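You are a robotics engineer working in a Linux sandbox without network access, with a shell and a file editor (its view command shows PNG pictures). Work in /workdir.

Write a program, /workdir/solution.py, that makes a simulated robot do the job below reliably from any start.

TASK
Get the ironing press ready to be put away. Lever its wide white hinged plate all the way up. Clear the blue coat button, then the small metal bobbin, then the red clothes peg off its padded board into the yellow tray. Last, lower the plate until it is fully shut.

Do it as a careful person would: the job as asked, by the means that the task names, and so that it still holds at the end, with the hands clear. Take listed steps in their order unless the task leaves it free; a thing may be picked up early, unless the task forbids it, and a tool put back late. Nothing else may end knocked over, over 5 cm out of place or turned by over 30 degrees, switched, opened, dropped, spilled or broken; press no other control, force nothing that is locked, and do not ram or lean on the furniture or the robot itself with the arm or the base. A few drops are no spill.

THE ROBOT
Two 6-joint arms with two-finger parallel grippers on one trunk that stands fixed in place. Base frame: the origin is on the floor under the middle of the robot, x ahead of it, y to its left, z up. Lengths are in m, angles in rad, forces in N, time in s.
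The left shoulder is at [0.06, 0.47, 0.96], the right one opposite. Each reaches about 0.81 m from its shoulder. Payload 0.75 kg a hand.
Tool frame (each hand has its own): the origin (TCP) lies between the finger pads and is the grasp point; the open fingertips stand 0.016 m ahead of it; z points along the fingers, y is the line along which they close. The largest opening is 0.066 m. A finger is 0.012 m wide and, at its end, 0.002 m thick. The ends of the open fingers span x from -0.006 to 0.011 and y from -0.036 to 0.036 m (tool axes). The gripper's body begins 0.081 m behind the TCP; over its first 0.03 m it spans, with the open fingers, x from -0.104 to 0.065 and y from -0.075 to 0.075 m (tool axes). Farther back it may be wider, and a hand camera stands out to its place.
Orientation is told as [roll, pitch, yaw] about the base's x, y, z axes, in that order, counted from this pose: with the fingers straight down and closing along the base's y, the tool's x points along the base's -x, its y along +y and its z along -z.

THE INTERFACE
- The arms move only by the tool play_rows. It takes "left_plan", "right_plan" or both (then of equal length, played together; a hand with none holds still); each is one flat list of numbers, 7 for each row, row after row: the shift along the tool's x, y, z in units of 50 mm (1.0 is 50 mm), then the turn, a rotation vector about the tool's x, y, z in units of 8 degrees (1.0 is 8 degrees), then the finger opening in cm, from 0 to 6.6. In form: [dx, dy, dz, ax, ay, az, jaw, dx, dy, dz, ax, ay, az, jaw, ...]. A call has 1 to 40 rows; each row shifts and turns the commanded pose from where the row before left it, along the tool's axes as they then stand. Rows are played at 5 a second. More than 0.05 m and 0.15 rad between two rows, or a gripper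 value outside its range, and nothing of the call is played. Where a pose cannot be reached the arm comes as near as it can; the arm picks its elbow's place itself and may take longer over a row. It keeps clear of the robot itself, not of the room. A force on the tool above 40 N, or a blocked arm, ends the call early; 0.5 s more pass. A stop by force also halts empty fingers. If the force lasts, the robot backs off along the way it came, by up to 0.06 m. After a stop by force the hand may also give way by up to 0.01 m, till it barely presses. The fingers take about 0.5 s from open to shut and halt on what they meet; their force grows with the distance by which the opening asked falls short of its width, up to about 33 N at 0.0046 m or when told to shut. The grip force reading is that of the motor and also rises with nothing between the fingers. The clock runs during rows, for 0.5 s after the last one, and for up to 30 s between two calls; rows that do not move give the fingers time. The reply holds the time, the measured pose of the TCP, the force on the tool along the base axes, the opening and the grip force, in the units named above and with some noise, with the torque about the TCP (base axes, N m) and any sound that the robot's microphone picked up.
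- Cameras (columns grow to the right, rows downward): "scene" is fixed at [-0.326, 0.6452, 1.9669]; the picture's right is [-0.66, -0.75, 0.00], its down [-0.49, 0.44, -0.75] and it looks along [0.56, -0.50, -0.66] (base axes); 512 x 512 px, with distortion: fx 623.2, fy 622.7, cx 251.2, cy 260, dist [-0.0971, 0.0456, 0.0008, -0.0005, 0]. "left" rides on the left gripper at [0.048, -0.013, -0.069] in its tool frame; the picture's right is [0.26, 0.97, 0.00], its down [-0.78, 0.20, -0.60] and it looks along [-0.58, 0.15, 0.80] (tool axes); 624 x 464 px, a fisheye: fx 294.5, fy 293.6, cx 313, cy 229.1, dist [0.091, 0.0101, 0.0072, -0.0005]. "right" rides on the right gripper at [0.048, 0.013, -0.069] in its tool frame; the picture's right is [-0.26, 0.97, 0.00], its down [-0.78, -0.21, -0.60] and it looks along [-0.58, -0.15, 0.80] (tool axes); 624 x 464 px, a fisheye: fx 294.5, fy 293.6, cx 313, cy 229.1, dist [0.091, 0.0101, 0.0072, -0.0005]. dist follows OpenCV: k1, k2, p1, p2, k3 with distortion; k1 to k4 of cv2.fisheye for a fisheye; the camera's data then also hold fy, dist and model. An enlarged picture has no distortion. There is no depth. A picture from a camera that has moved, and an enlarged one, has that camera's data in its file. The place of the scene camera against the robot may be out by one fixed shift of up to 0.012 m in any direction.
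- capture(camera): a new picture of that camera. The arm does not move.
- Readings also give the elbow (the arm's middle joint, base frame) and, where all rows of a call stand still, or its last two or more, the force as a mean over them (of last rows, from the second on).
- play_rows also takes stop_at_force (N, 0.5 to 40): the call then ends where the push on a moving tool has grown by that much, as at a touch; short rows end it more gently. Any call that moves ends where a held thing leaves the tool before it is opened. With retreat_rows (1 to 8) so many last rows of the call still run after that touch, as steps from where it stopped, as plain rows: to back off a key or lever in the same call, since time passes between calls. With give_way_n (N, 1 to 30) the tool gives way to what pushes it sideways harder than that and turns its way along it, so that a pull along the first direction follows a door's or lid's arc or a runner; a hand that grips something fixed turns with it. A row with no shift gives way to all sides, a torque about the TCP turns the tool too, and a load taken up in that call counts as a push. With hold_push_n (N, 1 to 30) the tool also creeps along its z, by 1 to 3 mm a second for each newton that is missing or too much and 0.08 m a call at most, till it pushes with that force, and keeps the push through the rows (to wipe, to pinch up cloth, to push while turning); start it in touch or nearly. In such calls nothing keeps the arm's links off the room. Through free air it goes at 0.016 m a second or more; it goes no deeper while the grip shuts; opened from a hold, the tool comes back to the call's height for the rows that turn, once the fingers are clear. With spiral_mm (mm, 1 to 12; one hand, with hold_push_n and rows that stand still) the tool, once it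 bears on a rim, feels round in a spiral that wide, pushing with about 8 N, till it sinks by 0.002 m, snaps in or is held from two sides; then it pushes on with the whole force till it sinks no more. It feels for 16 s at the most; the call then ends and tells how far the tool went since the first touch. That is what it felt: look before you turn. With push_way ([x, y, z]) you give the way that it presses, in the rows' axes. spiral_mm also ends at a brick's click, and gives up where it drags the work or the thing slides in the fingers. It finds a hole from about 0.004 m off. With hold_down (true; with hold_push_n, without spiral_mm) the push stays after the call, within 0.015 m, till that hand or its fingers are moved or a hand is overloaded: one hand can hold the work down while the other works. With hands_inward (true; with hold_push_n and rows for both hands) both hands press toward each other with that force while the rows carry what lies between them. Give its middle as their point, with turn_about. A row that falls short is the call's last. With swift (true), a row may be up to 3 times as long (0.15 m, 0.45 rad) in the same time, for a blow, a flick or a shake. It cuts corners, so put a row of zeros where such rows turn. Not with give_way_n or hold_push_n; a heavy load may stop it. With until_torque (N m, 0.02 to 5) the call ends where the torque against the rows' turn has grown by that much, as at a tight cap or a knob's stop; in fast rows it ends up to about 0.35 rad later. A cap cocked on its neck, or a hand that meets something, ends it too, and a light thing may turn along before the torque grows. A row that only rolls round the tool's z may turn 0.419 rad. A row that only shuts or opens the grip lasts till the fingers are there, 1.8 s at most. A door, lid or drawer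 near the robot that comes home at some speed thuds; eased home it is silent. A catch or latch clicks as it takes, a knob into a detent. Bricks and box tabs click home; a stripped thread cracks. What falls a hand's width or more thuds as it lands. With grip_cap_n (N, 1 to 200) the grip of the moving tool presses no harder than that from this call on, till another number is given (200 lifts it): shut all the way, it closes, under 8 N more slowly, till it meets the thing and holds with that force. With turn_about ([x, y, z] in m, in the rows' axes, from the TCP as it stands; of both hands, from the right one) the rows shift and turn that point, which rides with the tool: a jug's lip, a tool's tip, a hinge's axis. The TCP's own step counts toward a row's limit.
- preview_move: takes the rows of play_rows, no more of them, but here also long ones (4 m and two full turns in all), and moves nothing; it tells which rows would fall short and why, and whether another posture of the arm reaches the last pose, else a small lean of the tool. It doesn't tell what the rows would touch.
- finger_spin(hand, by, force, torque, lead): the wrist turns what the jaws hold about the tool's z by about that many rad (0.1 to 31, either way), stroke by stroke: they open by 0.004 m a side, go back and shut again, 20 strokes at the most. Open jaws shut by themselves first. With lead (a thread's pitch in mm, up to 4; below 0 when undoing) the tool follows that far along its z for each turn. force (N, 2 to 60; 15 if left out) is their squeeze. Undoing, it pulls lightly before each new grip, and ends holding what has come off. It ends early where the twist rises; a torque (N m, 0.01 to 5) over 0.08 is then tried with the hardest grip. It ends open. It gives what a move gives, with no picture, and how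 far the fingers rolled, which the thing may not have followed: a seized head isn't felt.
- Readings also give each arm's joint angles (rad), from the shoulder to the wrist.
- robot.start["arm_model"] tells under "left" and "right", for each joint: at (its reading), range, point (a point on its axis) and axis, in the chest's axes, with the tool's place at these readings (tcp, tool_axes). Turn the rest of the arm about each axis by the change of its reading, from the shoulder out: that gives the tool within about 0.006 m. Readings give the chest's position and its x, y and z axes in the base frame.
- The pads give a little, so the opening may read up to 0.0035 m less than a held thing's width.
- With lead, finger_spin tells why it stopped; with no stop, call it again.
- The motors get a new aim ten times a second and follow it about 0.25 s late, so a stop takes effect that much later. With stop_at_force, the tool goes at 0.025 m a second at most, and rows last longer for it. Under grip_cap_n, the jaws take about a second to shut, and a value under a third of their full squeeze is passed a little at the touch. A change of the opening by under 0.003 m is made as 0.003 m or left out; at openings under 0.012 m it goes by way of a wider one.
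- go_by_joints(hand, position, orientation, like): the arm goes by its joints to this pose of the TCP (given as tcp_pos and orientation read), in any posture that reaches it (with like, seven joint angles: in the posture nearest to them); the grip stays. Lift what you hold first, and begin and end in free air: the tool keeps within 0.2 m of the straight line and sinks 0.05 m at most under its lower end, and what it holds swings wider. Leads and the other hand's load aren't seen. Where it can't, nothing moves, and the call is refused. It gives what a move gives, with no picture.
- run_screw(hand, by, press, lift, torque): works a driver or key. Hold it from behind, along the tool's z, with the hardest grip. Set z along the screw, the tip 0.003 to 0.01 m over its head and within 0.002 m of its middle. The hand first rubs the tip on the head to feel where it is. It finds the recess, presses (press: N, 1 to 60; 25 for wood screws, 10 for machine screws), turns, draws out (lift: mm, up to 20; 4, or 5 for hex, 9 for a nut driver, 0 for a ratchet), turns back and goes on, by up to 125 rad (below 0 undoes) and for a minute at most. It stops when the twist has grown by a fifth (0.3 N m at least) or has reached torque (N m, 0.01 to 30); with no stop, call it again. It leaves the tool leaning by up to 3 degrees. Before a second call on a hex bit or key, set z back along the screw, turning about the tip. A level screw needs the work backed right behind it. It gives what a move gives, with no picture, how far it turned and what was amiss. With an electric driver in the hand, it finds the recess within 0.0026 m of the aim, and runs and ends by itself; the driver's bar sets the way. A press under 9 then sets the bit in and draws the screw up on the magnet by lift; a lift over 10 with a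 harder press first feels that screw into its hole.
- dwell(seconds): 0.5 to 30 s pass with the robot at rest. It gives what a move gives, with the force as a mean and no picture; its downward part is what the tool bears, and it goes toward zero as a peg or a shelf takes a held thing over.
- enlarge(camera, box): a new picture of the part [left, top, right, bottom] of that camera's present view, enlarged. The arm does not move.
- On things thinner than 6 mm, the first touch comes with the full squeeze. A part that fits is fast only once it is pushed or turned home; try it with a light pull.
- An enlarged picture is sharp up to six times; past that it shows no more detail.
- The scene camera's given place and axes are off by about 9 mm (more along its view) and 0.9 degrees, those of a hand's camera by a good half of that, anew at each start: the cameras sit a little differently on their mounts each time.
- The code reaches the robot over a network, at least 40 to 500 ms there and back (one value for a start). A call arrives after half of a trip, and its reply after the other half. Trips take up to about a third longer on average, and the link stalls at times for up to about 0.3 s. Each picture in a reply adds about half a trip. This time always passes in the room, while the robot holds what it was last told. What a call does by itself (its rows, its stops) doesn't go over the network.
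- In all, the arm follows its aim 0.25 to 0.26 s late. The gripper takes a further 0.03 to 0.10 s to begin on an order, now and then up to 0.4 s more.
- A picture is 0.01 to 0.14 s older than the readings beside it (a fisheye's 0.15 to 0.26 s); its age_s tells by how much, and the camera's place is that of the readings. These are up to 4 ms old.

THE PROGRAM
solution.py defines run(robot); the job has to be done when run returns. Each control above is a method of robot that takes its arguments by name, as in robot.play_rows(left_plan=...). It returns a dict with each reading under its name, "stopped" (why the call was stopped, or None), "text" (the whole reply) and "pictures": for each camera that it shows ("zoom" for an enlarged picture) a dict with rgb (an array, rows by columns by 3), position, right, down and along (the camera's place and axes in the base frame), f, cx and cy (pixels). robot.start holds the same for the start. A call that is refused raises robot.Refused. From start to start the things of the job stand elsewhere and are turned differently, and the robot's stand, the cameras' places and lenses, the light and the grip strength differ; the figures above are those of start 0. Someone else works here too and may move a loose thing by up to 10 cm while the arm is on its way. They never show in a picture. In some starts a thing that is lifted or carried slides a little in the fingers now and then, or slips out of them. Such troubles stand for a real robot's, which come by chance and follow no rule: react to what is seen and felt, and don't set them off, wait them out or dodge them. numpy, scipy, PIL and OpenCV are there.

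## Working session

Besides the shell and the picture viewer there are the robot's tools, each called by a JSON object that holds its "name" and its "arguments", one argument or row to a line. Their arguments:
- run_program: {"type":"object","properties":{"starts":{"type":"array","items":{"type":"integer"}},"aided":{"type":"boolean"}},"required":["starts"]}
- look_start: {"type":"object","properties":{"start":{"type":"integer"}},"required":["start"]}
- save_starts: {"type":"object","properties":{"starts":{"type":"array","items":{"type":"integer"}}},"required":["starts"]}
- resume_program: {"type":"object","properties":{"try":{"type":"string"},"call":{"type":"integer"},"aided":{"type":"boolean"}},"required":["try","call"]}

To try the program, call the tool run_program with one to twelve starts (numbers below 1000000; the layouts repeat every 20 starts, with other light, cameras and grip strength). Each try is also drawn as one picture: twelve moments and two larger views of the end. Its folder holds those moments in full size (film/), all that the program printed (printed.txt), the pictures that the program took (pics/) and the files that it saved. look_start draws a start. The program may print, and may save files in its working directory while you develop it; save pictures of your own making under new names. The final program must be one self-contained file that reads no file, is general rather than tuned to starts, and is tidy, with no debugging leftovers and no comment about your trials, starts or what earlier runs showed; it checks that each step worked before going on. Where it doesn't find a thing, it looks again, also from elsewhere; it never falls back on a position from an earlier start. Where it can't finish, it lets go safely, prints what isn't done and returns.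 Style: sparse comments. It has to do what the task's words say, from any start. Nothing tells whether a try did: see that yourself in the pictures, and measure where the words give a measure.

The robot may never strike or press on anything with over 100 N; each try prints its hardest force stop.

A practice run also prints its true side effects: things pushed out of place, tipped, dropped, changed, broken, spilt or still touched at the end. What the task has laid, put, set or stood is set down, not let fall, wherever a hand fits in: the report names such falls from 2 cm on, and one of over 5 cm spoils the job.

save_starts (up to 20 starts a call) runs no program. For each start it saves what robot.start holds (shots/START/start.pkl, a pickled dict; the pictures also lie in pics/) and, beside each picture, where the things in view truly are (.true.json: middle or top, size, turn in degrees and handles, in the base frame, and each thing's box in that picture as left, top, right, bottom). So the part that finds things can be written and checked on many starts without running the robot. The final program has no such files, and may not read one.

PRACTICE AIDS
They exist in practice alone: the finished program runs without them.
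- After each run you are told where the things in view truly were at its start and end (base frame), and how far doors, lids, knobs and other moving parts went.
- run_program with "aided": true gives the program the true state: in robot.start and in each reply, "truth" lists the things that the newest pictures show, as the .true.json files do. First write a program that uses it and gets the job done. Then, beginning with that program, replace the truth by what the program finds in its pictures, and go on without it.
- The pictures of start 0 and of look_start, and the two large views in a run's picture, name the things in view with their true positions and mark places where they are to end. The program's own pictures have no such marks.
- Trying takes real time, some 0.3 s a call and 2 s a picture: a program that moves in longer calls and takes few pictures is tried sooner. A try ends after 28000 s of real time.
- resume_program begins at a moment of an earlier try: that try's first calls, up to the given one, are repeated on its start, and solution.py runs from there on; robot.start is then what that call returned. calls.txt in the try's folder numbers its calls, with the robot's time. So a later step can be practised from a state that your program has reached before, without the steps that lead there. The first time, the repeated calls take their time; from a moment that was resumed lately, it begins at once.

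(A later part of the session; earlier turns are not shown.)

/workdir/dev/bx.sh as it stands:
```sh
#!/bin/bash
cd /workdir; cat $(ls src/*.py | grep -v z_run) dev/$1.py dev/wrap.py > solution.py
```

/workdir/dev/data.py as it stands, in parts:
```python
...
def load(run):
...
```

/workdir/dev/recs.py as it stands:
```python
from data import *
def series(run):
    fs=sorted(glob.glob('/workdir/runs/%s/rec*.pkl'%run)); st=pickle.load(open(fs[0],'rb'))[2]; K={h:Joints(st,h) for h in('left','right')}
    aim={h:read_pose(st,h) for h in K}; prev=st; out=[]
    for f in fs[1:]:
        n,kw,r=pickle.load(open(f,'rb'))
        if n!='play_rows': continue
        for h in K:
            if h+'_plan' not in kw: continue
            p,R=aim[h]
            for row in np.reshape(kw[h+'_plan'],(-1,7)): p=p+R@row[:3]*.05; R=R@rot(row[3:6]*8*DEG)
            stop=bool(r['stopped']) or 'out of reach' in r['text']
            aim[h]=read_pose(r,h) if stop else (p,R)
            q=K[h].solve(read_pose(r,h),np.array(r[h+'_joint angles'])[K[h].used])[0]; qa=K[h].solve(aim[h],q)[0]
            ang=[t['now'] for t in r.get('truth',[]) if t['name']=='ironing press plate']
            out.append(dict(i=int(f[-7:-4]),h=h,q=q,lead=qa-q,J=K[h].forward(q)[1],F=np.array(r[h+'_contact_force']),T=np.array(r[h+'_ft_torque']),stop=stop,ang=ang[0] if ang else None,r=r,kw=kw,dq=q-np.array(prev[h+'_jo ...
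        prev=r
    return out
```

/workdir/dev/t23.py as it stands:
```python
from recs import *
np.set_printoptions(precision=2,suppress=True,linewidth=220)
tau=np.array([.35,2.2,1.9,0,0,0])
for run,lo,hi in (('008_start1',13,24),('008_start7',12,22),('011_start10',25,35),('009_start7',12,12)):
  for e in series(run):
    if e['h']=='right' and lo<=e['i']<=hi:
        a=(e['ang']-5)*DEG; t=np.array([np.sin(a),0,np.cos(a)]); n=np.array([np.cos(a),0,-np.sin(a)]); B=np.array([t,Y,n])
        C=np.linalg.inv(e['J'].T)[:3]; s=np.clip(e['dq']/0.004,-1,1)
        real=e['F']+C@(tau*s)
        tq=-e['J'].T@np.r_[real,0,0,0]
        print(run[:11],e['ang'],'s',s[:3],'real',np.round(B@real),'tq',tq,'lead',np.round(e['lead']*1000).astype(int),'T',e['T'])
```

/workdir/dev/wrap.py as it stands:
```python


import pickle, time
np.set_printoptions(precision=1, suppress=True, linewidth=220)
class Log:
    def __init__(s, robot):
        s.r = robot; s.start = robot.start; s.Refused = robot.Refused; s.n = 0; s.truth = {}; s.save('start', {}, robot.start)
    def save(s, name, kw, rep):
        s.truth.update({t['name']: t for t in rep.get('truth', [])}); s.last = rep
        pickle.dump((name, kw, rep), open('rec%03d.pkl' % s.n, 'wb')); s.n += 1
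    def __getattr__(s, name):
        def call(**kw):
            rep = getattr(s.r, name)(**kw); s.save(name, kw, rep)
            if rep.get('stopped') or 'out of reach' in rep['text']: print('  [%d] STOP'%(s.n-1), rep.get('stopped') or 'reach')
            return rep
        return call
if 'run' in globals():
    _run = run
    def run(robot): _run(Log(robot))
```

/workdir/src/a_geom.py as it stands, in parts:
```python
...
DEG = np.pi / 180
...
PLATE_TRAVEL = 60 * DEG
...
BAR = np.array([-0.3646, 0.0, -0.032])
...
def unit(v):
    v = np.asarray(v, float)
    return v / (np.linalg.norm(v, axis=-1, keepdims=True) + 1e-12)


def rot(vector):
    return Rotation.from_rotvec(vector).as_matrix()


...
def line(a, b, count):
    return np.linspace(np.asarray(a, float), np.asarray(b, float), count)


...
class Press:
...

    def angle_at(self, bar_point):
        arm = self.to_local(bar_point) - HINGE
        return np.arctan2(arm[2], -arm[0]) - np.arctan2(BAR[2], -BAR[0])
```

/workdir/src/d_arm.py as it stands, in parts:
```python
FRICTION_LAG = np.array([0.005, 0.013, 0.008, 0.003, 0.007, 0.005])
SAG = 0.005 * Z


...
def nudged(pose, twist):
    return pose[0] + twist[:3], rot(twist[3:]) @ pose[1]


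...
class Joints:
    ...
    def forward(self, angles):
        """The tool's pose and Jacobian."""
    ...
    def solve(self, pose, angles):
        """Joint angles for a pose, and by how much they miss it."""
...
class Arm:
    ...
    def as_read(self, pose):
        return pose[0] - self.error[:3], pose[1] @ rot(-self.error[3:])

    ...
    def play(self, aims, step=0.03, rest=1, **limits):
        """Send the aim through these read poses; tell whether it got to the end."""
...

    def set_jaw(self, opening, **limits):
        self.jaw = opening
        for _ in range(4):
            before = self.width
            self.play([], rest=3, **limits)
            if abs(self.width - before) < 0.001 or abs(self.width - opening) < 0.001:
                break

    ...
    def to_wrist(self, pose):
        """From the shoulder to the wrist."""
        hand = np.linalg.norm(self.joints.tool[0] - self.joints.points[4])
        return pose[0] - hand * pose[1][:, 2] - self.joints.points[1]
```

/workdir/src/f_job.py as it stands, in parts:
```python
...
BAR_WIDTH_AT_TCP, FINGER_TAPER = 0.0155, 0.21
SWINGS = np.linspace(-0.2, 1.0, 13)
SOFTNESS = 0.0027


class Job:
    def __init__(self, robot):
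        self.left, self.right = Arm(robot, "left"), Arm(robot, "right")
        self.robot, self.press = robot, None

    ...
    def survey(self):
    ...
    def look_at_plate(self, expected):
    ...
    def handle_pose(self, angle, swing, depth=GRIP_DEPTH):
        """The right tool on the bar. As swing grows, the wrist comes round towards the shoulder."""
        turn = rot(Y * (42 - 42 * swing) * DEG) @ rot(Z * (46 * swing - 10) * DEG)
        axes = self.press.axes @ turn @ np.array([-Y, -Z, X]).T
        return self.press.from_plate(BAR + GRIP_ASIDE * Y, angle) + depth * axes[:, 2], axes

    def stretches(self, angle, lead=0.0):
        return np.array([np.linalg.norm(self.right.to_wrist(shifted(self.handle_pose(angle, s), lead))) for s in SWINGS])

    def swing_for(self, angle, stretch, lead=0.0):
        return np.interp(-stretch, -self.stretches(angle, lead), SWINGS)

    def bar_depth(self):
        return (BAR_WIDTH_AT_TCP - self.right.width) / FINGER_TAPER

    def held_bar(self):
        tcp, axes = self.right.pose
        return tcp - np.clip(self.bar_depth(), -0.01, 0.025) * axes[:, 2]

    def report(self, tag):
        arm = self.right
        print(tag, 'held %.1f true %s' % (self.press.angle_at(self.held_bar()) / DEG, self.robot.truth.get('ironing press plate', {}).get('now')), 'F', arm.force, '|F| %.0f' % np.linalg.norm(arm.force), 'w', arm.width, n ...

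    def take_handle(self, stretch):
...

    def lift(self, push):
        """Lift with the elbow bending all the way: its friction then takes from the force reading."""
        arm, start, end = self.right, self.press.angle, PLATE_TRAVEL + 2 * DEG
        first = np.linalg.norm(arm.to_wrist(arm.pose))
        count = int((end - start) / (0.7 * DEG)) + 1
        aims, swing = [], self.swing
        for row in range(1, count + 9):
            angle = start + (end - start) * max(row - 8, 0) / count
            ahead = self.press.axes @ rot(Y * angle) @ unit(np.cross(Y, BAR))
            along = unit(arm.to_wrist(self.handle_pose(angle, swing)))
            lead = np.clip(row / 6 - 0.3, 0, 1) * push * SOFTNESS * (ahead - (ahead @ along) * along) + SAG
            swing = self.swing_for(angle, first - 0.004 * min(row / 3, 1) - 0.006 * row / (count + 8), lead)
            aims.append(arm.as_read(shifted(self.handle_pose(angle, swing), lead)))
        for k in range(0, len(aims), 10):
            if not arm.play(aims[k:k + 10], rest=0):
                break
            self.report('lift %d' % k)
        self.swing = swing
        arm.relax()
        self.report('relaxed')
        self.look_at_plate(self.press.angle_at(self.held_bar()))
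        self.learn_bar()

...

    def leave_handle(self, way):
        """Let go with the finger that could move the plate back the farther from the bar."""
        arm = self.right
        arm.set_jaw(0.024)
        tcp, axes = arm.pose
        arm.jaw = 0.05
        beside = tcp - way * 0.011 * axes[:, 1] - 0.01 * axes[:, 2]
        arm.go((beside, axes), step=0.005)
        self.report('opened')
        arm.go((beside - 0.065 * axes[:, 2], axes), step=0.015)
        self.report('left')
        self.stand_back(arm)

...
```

```bash
cd /workdir
python - <<'E'
import re
s=open('src/d_arm.py').read()
s=s.replace("SAG = 0.005 * Z\n","SOFTNESS = 1 / np.array([150, 125, 300, 70, 110, np.inf])\nSAG = 0.005 * Z\n")
s=s.replace('''    def set_jaw(self''','''    def push(self, poses, forces, **limits):
        """Move through close poses while the tool exerts these forces."""
        angles, aims = self.angles, []
        turn = self.joints.solve(self.as_read(poses[-1]), angles)[0] - angles
        friction = self.lag.mean(0) + np.clip(turn / 0.01, -1, 1) * np.diff(self.lag, axis=0)[0] / 2
        for pose, force in zip(poses, forces):
            angles = self.joints.solve(self.as_read(pose), angles)[0]
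            jacobian = self.joints.forward(angles)[1]
            aims.append(nudged(self.as_read(pose), jacobian @ (friction + SOFTNESS * (force @ jacobian[:3]))))
        return self.play(aims, rest=0, **limits)

    def set_jaw(self''')
open('src/d_arm.py','w').write(s)
s=open('src/f_job.py').read()
s=s.replace("SOFTNESS = 0.0027\n","")
s=s.replace("turn = rot(Y * (42 - 42 * swing) * DEG) @ rot(Z * (46 * swing - 10) * DEG)","turn = rot(Y * (42 - 47 * swing) * DEG) @ rot(Z * (37 * swing - 10) * DEG)")
a=s.index("    def lift(self"); b=s.index("    def leave_handle")
s=s[:a]+'''    def lift(self):
        """Lift with the elbow bending all the way: its friction then takes from the force reading."""
        arm, start, top = self.right, self.press.angle, PLATE_TRAVEL + 2.5 * DEG
        first, last = np.linalg.norm(arm.to_wrist(arm.pose)), self.stretches(top)[-1]
        angle, share, push, wanted = start, 0.0, 0.0, 9.0
        for _ in range(30):
            goal = min(angle + 3 * DEG, top) if push else angle
            further = min(1.0, max(share + 0.03, (goal - start + 5 * DEG) / (top - start + 5 * DEG)))
            rows = line([angle, share, push], [goal, further, wanted], 6)[1:]
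            poses = [self.handle_pose(a, self.swing_for(a, first + s * (last - first))) for a, s, _ in rows]
            q = arm.angles
            done = arm.push(poses, [p * self.press.tangent(a) for a, _, p in rows])
            before, angle = angle, self.press.angle_at(self.held_bar())
            print('goal %.1f push %.1f share %.2f' % (goal / DEG, wanted, further), np.round((arm.angles - q) * 1000).astype(int)[:3], 'y %.0f' % ((arm.pose[0] - poses[-1][0])[1] * 1000), end=' '); self.report('')
            if not done or (angle > PLATE_TRAVEL - 2.5 * DEG and angle - before < 0.7 * DEG):
                break
            share, push = further, min(wanted + 2.0 * (goal - angle) / DEG, 30.0)
            wanted = push
        arm.push([arm.pose], [3 * self.press.tangent(angle)])
        self.report('relaxed')
        self.press.angle = angle

    def raise_plate(self):
        for _ in range(1):
            self.take_handle(max(0.51, self.stretches(PLATE_TRAVEL + 2 * DEG)[-1] + 0.02))
            self.lift()
            self.leave_handle(1)
            self.look_at_plate(self.press.angle)
            if self.press.angle > PLATE_TRAVEL - 0.9 * DEG:
                break

'''+s[b:]
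open('src/f_job.py','w').write(s)
s=open('src/a_geom.py').read()
s=s.replace('''    def angle_at(self''','''    def tangent(self, angle):
        """The way the bar goes as the plate opens."""
        return self.axes @ rot(Y * angle) @ unit(np.cross(Y, BAR))

    def angle_at(self''')
open('src/a_geom.py','w').write(s)
E
cat > dev/x1.py <<'E'


def run(robot):
    job = Job(robot)
    job.survey()
    job.raise_plate()
E
bash dev/bx.sh x1; cd dev; cat > t25.py <<'E'
from recs import *
np.set_printoptions(precision=2,suppress=True,linewidth=220)
st=pickle.load(open('/workdir/runs/011_start10/rec000.pkl','rb'))[2]
class R: start=st
job=Job(R); K=job.right.joints
for hx,y0 in ((.76,.01),(.71,-.09)):
    job.press=Press([hx-.18,y0,.885],0); top=62.5*DEG
    last=job.stretches(top)[-1]; first=min(max(.51,last+.02),job.stretches(25*DEG)[0]); print(hx,y0,first,last)
    q=np.array([1.1,.4,1.1,-.8,1.3,-.5])
    for s in np.linspace(0,1,7):
        a=25*DEG+s*(top-25*DEG); sw=job.swing_for(a,first+s*(last-first)); q,m=K.solve(job.handle_pose(a,sw),q); print('%.0f %.2f'%(a/DEG,sw),q)
E
python t25.py
```

```text
0.76 0.01 0.5634769388402956 0.5434769388402956
25 -0.05 [ 1.12  0.54  0.95 -0.81  1.51 -0.37]
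31 0.08 [ 1.11  0.48  0.98 -0.87  1.4  -0.38]
38 0.23 [ 1.08  0.43  1.01 -0.94  1.26 -0.38]
44 0.38 [ 1.04  0.39  1.03 -1.    1.1  -0.39]
50 0.54 [ 0.98  0.36  1.06 -1.07  0.9  -0.39]
56 0.74 [ 0.9   0.35  1.09 -1.18  0.65 -0.35]
63 1.00 [ 0.78  0.37  1.11 -1.56  0.31 -0.08]
0.71 -0.09 0.49362769933808087 0.4578993715461346
25 -0.20 [ 1.1   0.21  1.43 -0.73  1.52 -0.32]
31 -0.03 [ 1.09  0.13  1.47 -0.82  1.4  -0.31]
38 0.14 [ 1.07  0.06  1.5  -0.92  1.25 -0.31]
44 0.32 [ 1.02  0.01  1.53 -1.01  1.07 -0.31]
50 0.50 [ 0.94 -0.02  1.56 -1.11  0.85 -0.29]
56 0.71 [ 0.84 -0.03  1.59 -1.29  0.57 -0.2 ]
63 1.00 [ 0.68  0.    1.62 -2.14  0.25  0.52]
```

```bash
cd /workdir; python - <<'E'
s=open('src/f_job.py').read()
s=s.replace("SWINGS = np.linspace(-0.2, 1.0, 13)","SWINGS = np.linspace(-0.2, 1.2, 15)")
s=s.replace("first, last = np.linalg.norm(arm.to_wrist(arm.pose)), self.stretches(top)[-1]","first, last = np.linalg.norm(arm.to_wrist(arm.pose)), self.last_stretch()")
s=s.replace("self.take_handle(max(0.51, self.stretches(PLATE_TRAVEL + 2 * DEG)[-1] + 0.02))","self.take_handle(max(0.51, self.last_stretch() + 0.015))")
s=s.replace("    def bar_depth(self)","""    def last_stretch(self):
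        return np.linalg.norm(self.right.to_wrist(self.handle_pose(PLATE_TRAVEL, 1.0)))

    def bar_depth(self)""")
s=s.replace("PLATE_TRAVEL + 2.5 * DEG","PLATE_TRAVEL + 2 * DEG")
open('src/f_job.py','w').write(s)
E
bash dev/bx.sh x1; cd dev; sed -i 's/last=job.stretches(top)\[-1\]; first=min(max(.51,last+.02)/last=job.last_stretch(); first=min(max(.51,last+.015)/; s/62.5/62/' t25.py; python t25.py
```

```text
0.76 0.01 0.5458883724225765 0.5308883724225765
25 0.04 [ 1.13  0.48  1.09 -0.86  1.39 -0.28]
31 0.17 [ 1.12  0.42  1.11 -0.93  1.29 -0.29]
37 0.30 [ 1.08  0.38  1.13 -1.    1.16 -0.3 ]
44 0.45 [ 1.04  0.34  1.15 -1.08  1.   -0.31]
50 0.61 [ 0.97  0.32  1.17 -1.17  0.8  -0.29]
56 0.81 [ 0.88  0.32  1.18 -1.34  0.55 -0.21]
62 1.13 [ 0.75  0.35  1.2  -2.24  0.24  0.55]
0.71 -0.09 0.49362769933808087 0.44438115123394856
25 -0.20 [ 1.1   0.21  1.43 -0.73  1.52 -0.32]
31 -0.02 [ 1.1   0.12  1.48 -0.83  1.39 -0.3 ]
37 0.16 [ 1.07  0.05  1.52 -0.93  1.23 -0.29]
44 0.35 [ 1.02 -0.    1.57 -1.04  1.04 -0.28]
50 0.54 [ 0.94 -0.04  1.61 -1.17  0.8  -0.24]
56 0.77 [ 0.83 -0.05  1.65 -1.43  0.51 -0.08]
62 1.14 [ 0.63 -0.    1.69 -2.93  0.3   1.25]
```

{"name": "run_program", "arguments": {
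  "starts": [10,7],
  "aided": true
}}

```text
start 10: the program ran to its end; ended at 55 s after 29 calls; force stops 1, the hardest at 40 N; side effects: none; picture: runs/012_start10/film.png
truly, at the start (base frame, m): ironing press plate middle [0.59, 0.01, 0.998], turned to 25.0 degrees (shut 0.0, open 60.0); coat button middle [0.52, 0.03, 0.887], turned 90.0 degrees; battery tray middle [0.39, 0.21, 0.811], turned 90.0 degrees; empty bobbin middle [0.51, 0.11, 0.891], turned 90.0 degrees; clothes peg middle [0.495, 0.2, 0.89], turned 90.0 degrees; sewing machine stitch dial middle [0.548, 0.58, 1.0], turned to 0.0 degrees (shut 0.0, open 180.0); sewing machine handwheel middle [0.62, 0.518, 1.02], turned to 0.0 degrees (shut 0.0, open 360.0); red thread spool middle [0.64, 0.58, 1.106], turned 90.0 degrees; sewing machine run switch middle [0.547, 0.58, 0.905], turned to -0.0 degrees (shut 0.0, open 50.0); bobbin winder spindle middle [0.63, 0.7, 1.083], turned to 0.0 degrees (shut 0.0, open 360.0)
truly, at the end (base frame, m): ironing press plate middle [0.595, 0.01, 1.012], turned to 29.8 degrees (shut 0.0, open 60.0); coat button middle [0.52, 0.03, 0.887], turned 90.0 degrees; battery tray middle [0.39, 0.21, 0.811], turned 90.0 degrees; empty bobbin middle [0.51, 0.11, 0.891], turned 90.0 degrees; clothes peg middle [0.495, 0.2, 0.89], turned 90.0 degrees; ironing press heating shoe middle [0.575, 0.01, 0.989], turned to 0.8 degrees (shut -2.0, open 2.0)
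truly, parts that move: ironing press plate turns from 0 (shut) to 60 (open) degrees: 25 at the start, 23.7 to 29.8 on the way, 29.8 at the end; sewing machine stitch dial turns from 0 (shut) to 180 (open) degrees: 0 at the start, 0 to 0 on the way, 0 at the end; sewing machine handwheel turns from 0 (shut) to 360 (open) degrees: 0 at the start, 0 to 0 on the way, 0 at the end; sewing machine run switch turns from 0 (shut) to 50 (open) degrees: -0 at the start, -0 to -0 on the way, -0 at the end; bobbin winder spindle turns from 0 (shut) to 360 (open) degrees: 0 at the start, 0 to 0 on the way, 0 at the end; ironing press heating shoe turns from -2 (shut) to 2 (open) degrees: 0.7 at the start, 0.5 to 0.8 on the way, 0.8 at the end; right sewing drawer slides from 0 (shut) to 320 (open) mm: 0 at the start, 0 to 0 on the way, 0 at the end
grip 0.07 held 24.0 true 23.9 F [ 0.8 -2.4  0.4] |F| 3 w 0.0173 [0.46, 1.13, -0.85, 1.37]
grip 0.07 held 24.1 true 23.8 F [2.9 6.5 6. ] |F| 9 w 0.0141 [0.46, 1.15, -0.85, 1.33]
   look: expected 25.5 seen 24.1 true 23.8 score 1.26
   shift [-6.2 66.3  2. ]
goal 24.1 push 9.0 share 0.12 [2 0 4] y -2  held 24.1 true 23.7 F [-1.5  6.6 -4.3] |F| 8 w 0.0141 [0.46, 1.16, -0.86, 1.33]
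goal 27.1 push 9.0 share 0.19 [-1 -6 15] y 1  held 24.1 true 23.8 F [-4.3 18.9 -5.2] |F| 20 w 0.0139 [0.45, 1.17, -0.87, 1.3]
goal 27.1 push 14.9 share 0.22 [ -2  -3 -14] y 1  held 25.5 true 25.1 F [-12.    1.7 -17.6] |F| 21 w 0.0137 [0.45, 1.16, -0.88, 1.3]
goal 28.5 push 18.1 share 0.25 [-2 -4  0] y 3  held 26.9 true 26.4 F [ -5.8  19.1 -14.9] |F| 25 w 0.0133 [0.45, 1.16, -0.91, 1.27]
goal 29.9 push 21.5 share 0.28 [-4 -2 -4] y 5  held 28.0 true 27.6 F [ -9.   17.6 -20.8] |F| 29 w 0.0131 [0.44, 1.15, -0.92, 1.25]
  [23] STOP stopped in row 5 (right hand): the force on the tool passed its limit at 40 N (the readings are from after the stop); the commanded pose is now the measured one
goal 31.0 push 25.2 share 0.31 [-10  -2 -17] y 7  held 30.2 true 29.8 F [-4.8 -7.3 -4.6] |F| 10 w 0.0122 [0.44, 1.14, -0.95, 1.22]
relaxed held 30.2 true 29.8 F [-5.4 -2.  -5.4] |F| 8 w 0.0122 [0.44, 1.14, -0.94, 1.22]
opened held 31.8 true 29.8 F [-3.3 -8.3 -9. ] |F| 13 w 0.0502 [0.44, 1.09, -0.92, 1.25]
left held 32.2 true 29.8 F [ 0.7 -1.2 -8.6] |F| 9 w 0.0502 [0.39, 1.08, -0.94, 1.39]
   look: expected 30.2 seen 30.3 true 29.8 score 1.48

start 7: the program ran to its end; ended at 66 s after 37 calls; force stops 0; side effects: none; picture: runs/012_start7/film.png
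truly, at the start (base frame, m): ironing press plate middle [0.54, 0.01, 0.998], turned to 25.0 degrees (shut 0.0, open 60.0); coat button middle [0.47, 0.03, 0.887], turned 90.0 degrees; battery tray middle [0.318, 0.179, 0.811], turned 91.0 degrees; empty bobbin middle [0.46, 0.11, 0.891], turned 90.0 degrees; clothes peg middle [0.445, 0.2, 0.89], turned 90.0 degrees; sewing machine stitch dial middle [0.498, 0.58, 1.0], turned to 0.0 degrees (shut 0.0, open 180.0); sewing machine handwheel middle [0.57, 0.518, 1.02], turned to 0.0 degrees (shut 0.0, open 360.0); red thread spool middle [0.59, 0.58, 1.106], turned 90.0 degrees; sewing machine run switch middle [0.497, 0.58, 0.905], turned to -0.0 degrees (shut 0.0, open 50.0); bobbin winder spindle middle [0.58, 0.7, 1.083], turned to 0.0 degrees (shut 0.0, open 360.0); sewing machine middle [0.545, 0.76, 0.97], turned -90.0 degrees
truly, at the end (base frame, m): ironing press plate middle [0.598, 0.01, 1.086], turned to 60.0 degrees (shut 0.0, open 60.0); coat button middle [0.47, 0.03, 0.887], turned 90.0 degrees; battery tray middle [0.318, 0.179, 0.811], turned 91.0 degrees; empty bobbin middle [0.46, 0.11, 0.891], turned 90.0 degrees; clothes peg middle [0.445, 0.2, 0.89], turned 90.0 degrees; ironing press heating shoe middle [0.569, 0.01, 1.076], turned to 1.3 degrees (shut -2.0, open 2.0); ironing press heat dial middle [0.427, 0.14, 0.834], turned to 0.0 degrees (shut 0.0, open 180.0)
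truly, parts that move: ironing press plate turns from 0 (shut) to 60 (open) degrees: 25 at the start, 24.8 to 60 on the way, 60 at the end; sewing machine stitch dial turns from 0 (shut) to 180 (open) degrees: 0 at the start, 0 to 0 on the way, 0 at the end; sewing machine handwheel turns from 0 (shut) to 360 (open) degrees: 0 at the start, 0 to 0 on the way, 0 at the end; sewing machine run switch turns from 0 (shut) to 50 (open) degrees: -0 at the start, -0 to -0 on the way, -0 at the end; bobbin winder spindle turns from 0 (shut) to 360 (open) degrees: 0 at the start, 0 to 0 on the way, 0 at the end; ironing press heating shoe turns from -2 (shut) to 2 (open) degrees: 0.7 at the start, 0.6 to 1.3 on the way, 1.3 at the end; ironing press heat dial turns from 0 (shut) to 180 (open) degrees: 0 at the start, 0 to 0 on the way, 0 at the end; right sewing drawer slides from 0 (shut) to 320 (open) mm: 0 at the start, 0 to 0 on the way, 0 at the end
 1  held 25.1 true 24.8 F [ 5.9 16.8 -4.6] |F| 18 w 0.0137 [0.38, 1.26, -0.89, 1.4]
goal 28.1 push 9.1 share 0.19 [ 0 -8 13] y 2  held 25.1 true 24.9 F [-3.8 18.  -8.6] |F| 20 w 0.0139 [0.37, 1.28, -0.9, 1.38]
goal 28.1 push 15.0 share 0.22 [ -3 -13  -6] y 2  held 26.9 true 26.7 F [ -8.8   5.9 -18.6] |F| 21 w 0.0139 [0.36, 1.27, -0.91, 1.37]
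goal 29.9 push 17.4 share 0.25 [ -7 -23   0] y 2  held 29.9 true 29.6 F [ -5.1  16.3 -11.9] |F| 21 w 0.014 [0.34, 1.27, -0.95, 1.34]
goal 32.9 push 17.5 share 0.30 [-13 -27   1] y 3  held 33.0 true 32.8 F [-5.6 19.4 -9. ] |F| 22 w 0.0142 [0.31, 1.27, -0.98, 1.29]
goal 36.0 push 17.2 share 0.38 [-15 -22   7] y 3  held 36.0 true 35.9 F [-5.7 20.7 -7.9] |F| 23 w 0.0142 [0.29, 1.28, -1.02, 1.23]
goal 39.0 push 17.1 share 0.45 [-20 -17   5] y 3  held 39.2 true 39.1 F [ -5.   17.5 -11.5] |F| 22 w 0.014 [0.27, 1.28, -1.07, 1.17]
goal 42.2 push 16.7 share 0.53 [-28 -16   7] y 4  held 42.4 true 42.3 F [-2.7 25.5 -3.4] |F| 26 w 0.0139 [0.25, 1.29, -1.11, 1.09]
goal 45.4 push 16.3 share 0.60 [-30 -18  19] y 4  held 45.2 true 45.1 F [ 0.2 26.6 -3.5] |F| 27 w 0.0137 [0.24, 1.31, -1.16, 1.0]
goal 48.2 push 16.7 share 0.67 [-34  -8   4] y 4  held 48.0 true 47.9 F [-0.2 22.3 -5.3] |F| 23 w 0.0133 [0.23, 1.31, -1.21, 0.92]
goal 51.0 push 17.2 share 0.74 [-32  -8  16] y 5  held 50.4 true 50.1 F [ 1.4 27.7 -3.2] |F| 28 w 0.0131 [0.22, 1.33, -1.27, 0.83]
goal 53.4 push 18.5 share 0.79 [-36  -2   1] y 5  held 52.9 true 52.5 F [-0.1 22.9 -5.6] |F| 24 w 0.013 [0.22, 1.33, -1.32, 0.74]
goal 55.9 push 19.5 share 0.85 [-39  -2  14] y 5  held 54.9 true 54.4 F [ 2.1 29.4 -2.7] |F| 30 w 0.0124 [0.22, 1.34, -1.41, 0.64]
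goal 57.9 push 21.5 share 0.90 [-32  -1   9] y 6  held 56.7 true 56.1 F [ 2.2 30.7 -4.4] |F| 31 w 0.0126 [0.22, 1.35, -1.5, 0.55]
goal 59.7 push 23.8 share 0.95 [-38   0   9] y 7  held 58.8 true 58.1 F [-1.2 28.6 -7.3] |F| 30 w 0.013 [0.22, 1.36, -1.64, 0.46]
goal 61.8 push 25.6 share 1.00 [-45   3  19] y 8  held 60.7 true 60.0 F [-17.3  16.7 -12.6] |F| 27 w 0.0135 [0.22, 1.38, -1.94, 0.36]
goal 62.0 push 27.8 share 1.00 [-3  1  6] y 9  held 60.8 true 60.0 F [-23.7  15.2 -16.5] |F| 33 w 0.0135 [0.22, 1.39, -2.0, 0.35]
relaxed held 60.7 true 60.0 F [-16.4 -14.2  -8. ] |F| 23 w 0.0133 [0.22, 1.38, -1.97, 0.35]
opened held 62.1 true 60.0 F [12.8 12.   1.3] |F| 18 w 0.0502 [0.2, 1.41, -1.92, 0.35]
left held 54.7 true 60.0 F [11.5 12.6  4.4] |F| 18 w 0.0502 [-0.01, 1.69, -2.05, 0.45]
   look: expected 60.8 seen 60.2 true 60.0 score 1.52
```

```bash
cd /workdir; python - <<'E'
s=open('src/f_job.py').read()
a=s.index("    def lift(self"); b=s.index("    def leave_handle")
s=s[:a]+'''    def lift(self):
        """Lift with the elbow bending all the way: its friction then takes from the force reading."""
        arm, angle = self.right, self.press.angle
        stretch, push, aside = self.stretch(arm.pose), 0.0, 0.0
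        for _ in range(30):
            goal = min(angle + 3 * DEG, PLATE_TRAVEL + 2 * DEG) if push else angle
            bent = min(stretch, self.stretch(arm.pose)) - ELBOW_STEP
            if bent < self.stretches(goal)[-1] and angle < PLATE_TRAVEL - 4 * DEG:
                break
            rows = line([angle, stretch, push], [goal, bent, push or self.push], 6)[1:]
            poses = [self.handle_pose(a, self.swing_for(a, s)) for a, s, _ in rows]
            q = arm.angles
            done = arm.push(poses, [p * self.press.tangent(a) + aside * self.press.axes[:, 1] for a, _, p in rows])
            before, angle = angle, self.press.angle_at(self.held_bar())
            print('goal %.1f push %.1f aside %.1f sw %.2f' % (goal / DEG, rows[-1, 2], aside, self.swing_for(goal, bent)), np.round((arm.angles - q) * 1000).astype(int)[:3], 'y %.0f s %.0f' % ((arm.pose[0] - poses[-1][0])[1] * 1000, 1000 * (self.stretch(arm.pose) - bent)), end=' '); self.report('')
            if not done or (angle > PLATE_TRAVEL - 2.5 * DEG and angle - before < 0.7 * DEG):
                break
            stretch, push = bent, min(rows[-1, 2] + 2.0 * (goal - angle) / DEG, 32.0)
            aside = np.clip(aside + 0.4 * (arm.force @ self.press.axes[:, 1] - 20), 0, 10)
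        arm.push([arm.pose], [3 * self.press.tangent(angle)])
        self.report('relaxed')
        self.press.angle = angle

    def raise_plate(self):
        for _ in range(4):
            self.take_handle(min(0.546, self.last_stretch() + 0.06))
            self.lift()
            self.leave_handle(1)
            self.look_at_plate(self.press.angle)
            if self.press.angle > PLATE_TRAVEL - 0.9 * DEG:
                break

'''+s[b:]
s=s.replace("    def bar_depth(self)","""    def stretch(self, pose):
        return np.linalg.norm(self.right.to_wrist(pose))

    def bar_depth(self)""")
s=s.replace("SWINGS =","ELBOW_STEP = 0.003\nSWINGS =")
s=s.replace("self.robot, self.press = robot, None","self.robot, self.press, self.push = robot, None, 12.0")
open('src/f_job.py','w').write(s)
E
bash dev/bx.sh x1
```

```text
(no output)
```

{"name": "run_program", "arguments": {
  "starts": [10],
  "aided": true
}}

```text
start 10: the program ran to its end; ended at 155 s after 78 calls; force stops 2, the hardest at 40 N; side effects: none; picture: runs/013_start10/film.png
truly, at the start (base frame, m): ironing press plate middle [0.59, 0.01, 0.998], turned to 25.0 degrees (shut 0.0, open 60.0); coat button middle [0.52, 0.03, 0.887], turned 90.0 degrees; battery tray middle [0.39, 0.21, 0.811], turned 90.0 degrees; empty bobbin middle [0.51, 0.11, 0.891], turned 90.0 degrees; clothes peg middle [0.495, 0.2, 0.89], turned 90.0 degrees; sewing machine stitch dial middle [0.548, 0.58, 1.0], turned to 0.0 degrees (shut 0.0, open 180.0); sewing machine handwheel middle [0.62, 0.518, 1.02], turned to 0.0 degrees (shut 0.0, open 360.0); red thread spool middle [0.64, 0.58, 1.106], turned 90.0 degrees; sewing machine run switch middle [0.547, 0.58, 0.905], turned to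 -0.0 degrees (shut 0.0, open 50.0); bobbin winder spindle middle [0.63, 0.7, 1.083], turned to 0.0 degrees (shut 0.0, open 360.0)
truly, at the end (base frame, m): ironing press plate middle [0.646, 0.01, 1.085], turned to 59.2 degrees (shut 0.0, open 60.0); coat button middle [0.52, 0.03, 0.887], turned 90.0 degrees; battery tray middle [0.39, 0.21, 0.811], turned 90.0 degrees; empty bobbin middle [0.51, 0.11, 0.891], turned 90.0 degrees; clothes peg middle [0.495, 0.2, 0.89], turned 90.0 degrees; ironing press heating shoe middle [0.618, 0.01, 1.075], turned to 1.2 degrees (shut -2.0, open 2.0)
truly, parts that move: ironing press plate turns from 0 (shut) to 60 (open) degrees: 25 at the start, 24 to 59.2 on the way, 59.2 at the end; sewing machine stitch dial turns from 0 (shut) to 180 (open) degrees: 0 at the start, 0 to 0 on the way, 0 at the end; sewing machine handwheel turns from 0 (shut) to 360 (open) degrees: 0 at the start, 0 to 0 on the way, 0 at the end; sewing machine run switch turns from 0 (shut) to 50 (open) degrees: -0 at the start, -0 to -0 on the way, -0 at the end; bobbin winder spindle turns from 0 (shut) to 360 (open) degrees: 0 at the start, 0 to 0 on the way, 0 at the end; ironing press heating shoe turns from -2 (shut) to 2 (open) degrees: 0.7 at the start, 0.5 to 1.4 on the way, 1.2 at the end; right sewing drawer slides from 0 (shut) to 320 (open) mm: 0 at the start, 0 to 0 on the way, 0 at the end
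8 w 0.0137 [0.3, 1.23, -1.21, 0.69]
goal 52.4 push 16.3 aside 5.8 sw 0.78 [-38  -5  17] y 6 s 3  held 51.6 true 50.6 F [ 1.9 19.9 -3.3] |F| 20 w 0.0133 [0.3, 1.25, -1.29, 0.58]
goal 54.6 push 17.9 aside 5.8 sw 0.87 [-41  -2  22] y 5 s 2  held 53.5 true 52.6 F [-2.5 13.6 -8.4] |F| 16 w 0.0129 [0.3, 1.27, -1.43, 0.47]
goal 56.5 push 20.0 aside 3.2 sw 0.97 [-44   1  21] y 3 s 2  held 55.5 true 54.5 F [ -1.9  18.2 -10.3] |F| 21 w 0.0129 [0.3, 1.29, -1.66, 0.36]
goal 58.5 push 22.1 aside 2.5 sw 1.11 [-66  11  12] y -3 s 3  held 57.7 true 56.6 F [-10.5  10.2 -12.3] |F| 19 w 0.012 [0.31, 1.3, -2.15, 0.26]
  [46] STOP stopped in row 5 (right hand): the force on the tool passed its limit at 40 N (the readings are from after the stop); the commanded pose is now the measured one
goal 60.7 push 23.7 aside 0.0 sw 1.20 [-43  29 -32] y -3 s 11  held 60.3 true 59.1 F [15.   7.8  5.9] |F| 18 w 0.0127 [0.34, 1.27, -2.63, 0.23]
relaxed held 60.3 true 59.1 F [8.9 8.8 3.3] |F| 13 w 0.0127 [0.34, 1.27, -2.62, 0.24]
opened held 61.8 true 59.1 F [17.4 10.8  3. ] |F| 21 w 0.0496 [0.3, 1.33, -2.59, 0.24]
left held 54.5 true 59.1 F [13.6 11.5  4. ] |F| 18 w 0.0496 [0.08, 1.66, -2.71, 0.36]
   look: expected 60.3 seen 58.8 true 59.1 score 1.50
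grip 0.79 held 59.9 true 59.0 F [ -7.7 -12.5  -0.1] |F| 15 w 0.0158 [0.36, 1.05, -1.1, 0.59]
   look: expected 58.8 seen 58.6 true 59.0 score 1.12
   shift [-4.3 66.3 -8.2]
goal 58.6 push 12.0 aside 0.0 sw 0.84 [-21   0  27] y -3 s -0  held 58.8 true 59.2 F [-5.9 10.8 -0.5] |F| 12 w 0.0146 [0.36, 1.07, -1.16, 0.52]
relaxed held 58.7 true 59.2 F [ 4.  13.2  5.4] |F| 15 w 0.0144 [0.36, 1.08, -1.17, 0.51]
opened held 60.5 true 59.2 F [15.1 16.3  5.8] |F| 23 w 0.0505 [0.34, 1.1, -1.17, 0.53]
left held 53.7 true 59.2 F [12.9 14.8  7.5] |F| 21 w 0.0505 [0.12, 1.39, -1.35, 0.58]
   look: expected 58.8 seen 58.6 true 59.2 score 1.47
grip 0.78 held 58.6 true 59.2 F [-11.3 -15.1  -5. ] |F| 20 w 0.0148 [0.38, 1.0, -1.03, 0.61]
   look: expected 58.6 seen 58.5 true 59.2 score 1.06
   shift [-0.2 66.4 -1.2]
goal 58.5 push 12.0 aside 0.0 sw 0.79 [-7 -4 29] y -2 s -0  held 58.6 true 59.2 F [ 0.8 18.4  3.1] |F| 19 w 0.0144 [0.38, 1.03, -1.11, 0.57]
relaxed held 58.5 true 59.2 F [ 3.9 13.7  6.8] |F| 16 w 0.0144 [0.38, 1.03, -1.11, 0.57]
opened held 60.5 true 59.2 F [15.7 17.7  6. ] |F| 24 w 0.0505 [0.36, 1.04, -1.09, 0.58]
left held 54.0 true 59.2 F [11.7 14.8  7. ] |F| 20 w 0.0505 [0.14, 1.33, -1.27, 0.64]
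   look: expected 58.6 seen 58.4 true 59.2 score 1.46
```

```bash
cd /workdir; cut -c1-170 runs/013_start10/printed.txt | head -40
```

```text
grip 0.04 held 24.1 true 24.0 F [ 0.5 -0.4  0.4] |F| 1 w 0.0175 [0.48, 1.1, -0.84, 1.4]
grip 0.04 held 24.5 true 24.0 F [-3.8 -5.9  0.7] |F| 7 w 0.0135 [0.48, 1.11, -0.82, 1.37]
   look: expected 25.5 seen 24.2 true 24.0 score 1.21
   shift [-6.6 69.1  0.5]
goal 24.2 push 12.0 aside 0.0 sw 0.06 [ 5 -1 13] y -5 s 1  held 24.2 true 24.0 F [ 0.5 16.2 -0.3] |F| 16 w 0.0135 [0.48, 1.13, -0.85, 1.36]
goal 27.2 push 12.0 aside 0.0 sw 0.13 [ -1 -21  28] y -2 s 0  held 25.4 true 25.1 F [-2.2 18.2 -5.8] |F| 19 w 0.0131 [0.45, 1.15, -0.87, 1.31]
goal 28.4 push 15.7 aside 0.0 sw 0.16 [ 0 -9 15] y 2 s 1  held 26.6 true 26.3 F [ 4.3 35.1 -5.6] |F| 36 w 0.0127 [0.45, 1.17, -0.91, 1.26]
  [20] STOP stopped in row 5 (right hand): the force on the tool passed its limit at 40 N (the readings are from after the stop); the commanded pose is now the measured o
goal 29.6 push 19.2 aside 6.0 sw 0.20 [ 0 -1 12] y 6 s 3  held 27.0 true 26.8 F [-1.5 -3.9 -2.4] |F| 5 w 0.0123 [0.44, 1.18, -0.93, 1.23]
relaxed held 27.0 true 26.8 F [ -8.5 -13.3 -11.3] |F| 19 w 0.0122 [0.44, 1.18, -0.93, 1.23]
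opened held 28.4 true 26.8 F [-3.8 -8.5 -9. ] |F| 13 w 0.0502 [0.44, 1.14, -0.92, 1.26]
left held 29.3 true 26.8 F [ 0.4 -2.  -8.6] |F| 9 w 0.0502 [0.4, 1.11, -0.93, 1.4]
   look: expected 27.0 seen 27.5 true 26.8 score 1.68
grip 0.07 held 27.1 true 26.8 F [-2.  -2.6  2. ] |F| 4 w 0.0154 [0.46, 1.07, -0.83, 1.37]
   look: expected 27.5 seen 27.5 true 26.8 score 1.37
   shift [ 1.9 63.8  2. ]
goal 27.5 push 12.0 aside 0.0 sw 0.08 [ 0 -2  5] y 1 s 2  held 27.5 true 26.8 F [ 1.  26.  -0.4] |F| 26 w 0.0154 [0.46, 1.07, -0.84, 1.36]
goal 30.5 push 11.9 aside 2.4 sw 0.15 [ -7 -31  26] y 2 s 2  held 29.9 true 29.1 F [-3.5 22.2 -1.9] |F| 23 w 0.0154 [0.43, 1.1, -0.87, 1.3]
goal 32.9 push 13.3 aside 3.3 sw 0.21 [-10 -30  22] y 3 s 2  held 32.8 true 32.1 F [-3.1 23.2 -1.9] |F| 23 w 0.015 [0.4, 1.12, -0.9, 1.24]
goal 35.8 push 13.3 aside 4.6 sw 0.29 [-15 -25  20] y 4 s 2  held 35.8 true 35.0 F [-2.1 22.7 -0.7] |F| 23 w 0.0148 [0.38, 1.14, -0.95, 1.16]
goal 38.8 push 13.5 aside 5.6 sw 0.36 [-18 -19  14] y 4 s 3  held 38.6 true 37.8 F [-4.3 17.2 -2.9] |F| 18 w 0.0148 [0.36, 1.16, -0.99, 1.09]
goal 41.6 push 13.9 aside 4.5 sw 0.44 [-24 -18  17] y 5 s 3  held 41.5 true 40.8 F [-0.1 22.1 -2.5] |F| 22 w 0.0144 [0.34, 1.17, -1.03, 1.0]
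goal 44.5 push 14.0 aside 5.4 sw 0.52 [-28 -15  23] y 5 s 2  held 44.3 true 43.6 F [ 1.6 22.8 -0.7] |F| 23 w 0.0143 [0.32, 1.2, -1.09, 0.9]
goal 47.3 push 14.4 aside 6.5 sw 0.60 [-33 -13  20] y 5 s 2  held 46.9 true 46.1 F [ 2.4 21.  -1.3] |F| 21 w 0.0139 [0.31, 1.22, -1.14, 0.8]
goal 49.9 push 15.2 aside 6.9 sw 0.69 [-34  -7  16] y 5 s 3  held 49.4 true 48.5 F [ 0.7 17.4 -4.3] |F| 18 w 0.0137 [0.3, 1.23, -1.21, 0.69]
goal 52.4 push 16.3 aside 5.8 sw 0.78 [-38  -5  17] y 6 s 3  held 51.6 true 50.6 F [ 1.9 19.9 -3.3] |F| 20 w 0.0133 [0.3, 1.25, -1.29, 0.58]
goal 54.6 push 17.9 aside 5.8 sw 0.87 [-41  -2  22] y 5 s 2  held 53.5 true 52.6 F [-2.5 13.6 -8.4] |F| 16 w 0.0129 [0.3, 1.27, -1.43, 0.47]
goal 56.5 push 20.0 aside 3.2 sw 0.97 [-44   1  21] y 3 s 2  held 55.5 true 54.5 F [ -1.9  18.2 -10.3] |F| 21 w 0.0129 [0.3, 1.29, -1.66, 0.36]
goal 58.5 push 22.1 aside 2.5 sw 1.11 [-66  11  12] y -3 s 3  held 57.7 true 56.6 F [-10.5  10.2 -12.3] |F| 19 w 0.012 [0.31, 1.3, -2.15, 0.26]
  [46] STOP stopped in row 5 (right hand): the force on the tool passed its limit at 40 N (the readings are from after the stop); the commanded pose is now the measured o
goal 60.7 push 23.7 aside 0.0 sw 1.20 [-43  29 -32] y -3 s 11  held 60.3 true 59.1 F [15.   7.8  5.9] |F| 18 w 0.0127 [0.34, 1.27, -2.63, 0.23]
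relaxed held 60.3 true 59.1 F [8.9 8.8 3.3] |F| 13 w 0.0127 [0.34, 1.27, -2.62, 0.24]
opened held 61.8 true 59.1 F [17.4 10.8  3. ] |F| 21 w 0.0496 [0.3, 1.33, -2.59, 0.24]
left held 54.5 true 59.1 F [13.6 11.5  4. ] |F| 18 w 0.0496 [0.08, 1.66, -2.71, 0.36]
   look: expected 60.3 seen 58.8 true 59.1 score 1.50
grip 0.79 held 59.9 true 59.0 F [ -7.7 -12.5  -0.1] |F| 15 w 0.0158 [0.36, 1.05, -1.1, 0.59]
   look: expected 58.8 seen 58.6 true 59.0 score 1.12
   shift [-4.3 66.3 -8.2]
goal 58.6 push 12.0 aside 0.0 sw 0.84 [-21   0  27] y -3 s -0  held 58.8 true 59.2 F [-5.9 10.8 -0.5] |F| 12 w 0.0146 [0.36, 1.07, -1.16, 0.52]
relaxed held 58.7 true 59.2 F [ 4.  13.2  5.4] |F| 15 w 0.0144 [0.36, 1.08, -1.17, 0.51]
```

```bash
cd /workdir/dev; sed -i "s/for run,lo,hi in .*/for run,lo,hi in (('013_start10',15,20),('013_start10',30,37),('012_start10',17,23),('012_start7',14,20)):/" t23.py; sed -i "s/,'T',e\['T'\])/,'T',e['T'],'dq',np.round(e['dq']*1000).astype(int),e['r']['right_width'],e['r']['right_gripper_force'])/; s/,'s',s\[:3\]//; s/,'tq',tq//" t23.py; python t23.py; ls ../runs/013_start10/film | head -20; ls ../runs/013_start10/pics | head -30
```

```text
013_start10 24.0 real [ 5.  5. -0.] lead [ -5 -20   4  -1  -9  -1] T [ 0.24 -0.22  0.23] dq [ 0  1 -3  1  3 -1] 0.0135 13.9
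013_start10 24.0 real [-8.  5. -3.] lead [ -5 -62  -1 -29 -30  -1] T [-0.19  0.27 -0.4 ] dq [  5   0  10 -24  -6  18] 0.0135 14.0
013_start10 25.1 real [-14.  -1.  -7.] lead [-15 -73  -8 -47 -31  -7] T [ 0.    0.34 -0.56] dq [ -1 -21  27 -21 -53   2] 0.0131 13.6
013_start10 26.3 real [-12.  16.  -0.] lead [-23 -92 -12 -42 -22 -12] T [ 0.    0.17 -0.59] dq [  1 -10  14 -38 -44  17] 0.0127 13.4
013_start10 26.8 real [-10. -16.  -4.] lead [0 0 0 0 0 0] T [ 0.4  -0.26  0.29] dq [  1  -1  12 -27 -34  18] 0.0123 13.7
013_start10 26.8 real [12. 16.  1.] lead [ 0  9 -2 -7 -8  9] T [ 0.08  0.27 -0.1 ] dq [ 4  2 -5  6  0 10] 0.0154 13.8
013_start10 26.8 real [-2. -8. -4.] lead [ 0  9 -2 -5 -9  9] T [ 0.13  0.25 -0.12] dq [ 0 -1  2 -1  0 -1] 0.0154 14.3
013_start10 26.8 real [-10.   9.  -4.] lead [-25 -49   7 -42 -26  11] T [-0.25  0.35 -0.51] dq [ 1 -3  5 -4 -4 -1] 0.0154 14.0
013_start10 29.1 real [-13.   2.  -7.] lead [-28 -53   1 -52 -33   3] T [-0.14  0.6  -0.55] dq [ -6 -30  24 -28 -58   7] 0.0154 13.6
013_start10 32.1 real [-14.   4.  -6.] lead [-28 -50  -2 -49 -23   5] T [-0.1   0.57 -0.56] dq [ -9 -31  22 -38 -68  -6] 0.015 12.9
013_start10 35.0 real [-12.   4.  -5.] lead [-26 -49  -2 -46 -23   8] T [-0.08  0.54 -0.53] dq [-14 -25  19 -43 -74   6] 0.0148 14.3
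013_start10 37.8 real [-16.  -1.  -5.] lead [-25 -51   5 -50 -29  10] T [ 0.02  0.49 -0.55] dq [-18 -18  14 -39 -73  -3] 0.0148 13.2
012_start10 23.7 real [-12.  -6.  -4.] lead [ -9 -44  -2 -21 -19   6] T [-0.08  0.18 -0.18] dq [ 2 -1  7 -9 -2 17] 0.0141 13.8
012_start10 23.8 real [-14.   0.  -9.] lead [-22 -66 -15 -45 -30 -12] T [ 0.01  0.34 -0.6 ] dq [  0  -6  15  -7 -29   3] 0.0139 13.3
012_start10 25.1 real [-14.   7.  -5.] lead [-27 -81 -25 -49 -35 -12] T [-0.01  0.36 -0.59] dq [ -2  -3 -15 -11   1  -2] 0.0137 13.2
012_start10 26.4 real [-15.  16.  -2.] lead [-35 -97 -19 -43 -29 -20] T [-0.06  0.04 -0.66] dq [ -1  -3  -1 -29 -27   0] 0.0133 13.2
012_start10 27.6 real [-18.  20.  -0.] lead [ -43 -113  -25  -44  -33  -22] T [ 0.12  0.31 -0.71] dq [ -3  -2  -3 -21 -19  -4] 0.0131 13.1
012_start10 29.8 real [ 1. -0. -1.] lead [0 0 0 0 0 0] T [ 0.37 -0.3   0.33] dq [-11  -2 -16 -22 -29   3] 0.0122 12.3
012_start7 24.8 real [-9.  4.  5.] lead [-10 -53  -4 -11  -4   2] T [-0.11 -0.01 -0.07] dq [ 0 -1  5  0 -6 13] 0.0137 12.9
012_start7 24.9 real [-16.   0.  -5.] lead [-22 -72 -11 -52 -26 -13] T [ 0.03  0.31 -0.49] dq [ -1  -7  13  -5 -19  -2] 0.0139 13.4
012_start7 26.7 real [-14.   8.  -2.] lead [-25 -78 -19 -52 -21  -9] T [ 0.04  0.4  -0.46] dq [ -4 -12  -9 -17 -10  -2] 0.0139 14.2
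012_start7 29.6 real [-11.  13.  -1.] lead [-30 -76 -16 -43 -14 -15] T [ 0.03  0.4  -0.43] dq [ -7 -23  -2 -37 -32  -6] 0.014 13.9
012_start7 32.8 real [-10.  13.  -3.] lead [-34 -72 -12 -52 -14 -10] T [ 0.11  0.45 -0.42] dq [-13 -25  -1 -30 -47 -19] 0.0142 14.3
012_start7 35.9 real [-19.   3.  -3.] lead [-38 -71 -10 -50 -17  -9] T [ 0.09  0.46 -0.47] dq [-15 -21   7 -40 -56  -5] 0.0142 15.1
00_0s.png
01_12s.png
02_30s.png
03_43s.png
04_55s.png
05_67s.png
06_85s.png
07_96s.png
08_108s.png
09_121s.png
10_143s.png
11_155s.png
000_left.json
000_left.png
000_right.json
000_right.png
000_scene.json
000_scene.png
002_left.json
002_left.png
005_right.json
005_right.png
021_left.json
021_left.png
034_left.json
034_left.png
042_left.json
042_left.png
068_left.json
068_left.png
077_left.json
077_left.png
085_left.json
085_left.png
093_left.json
093_left.png
102_left.json
102_left.png
```

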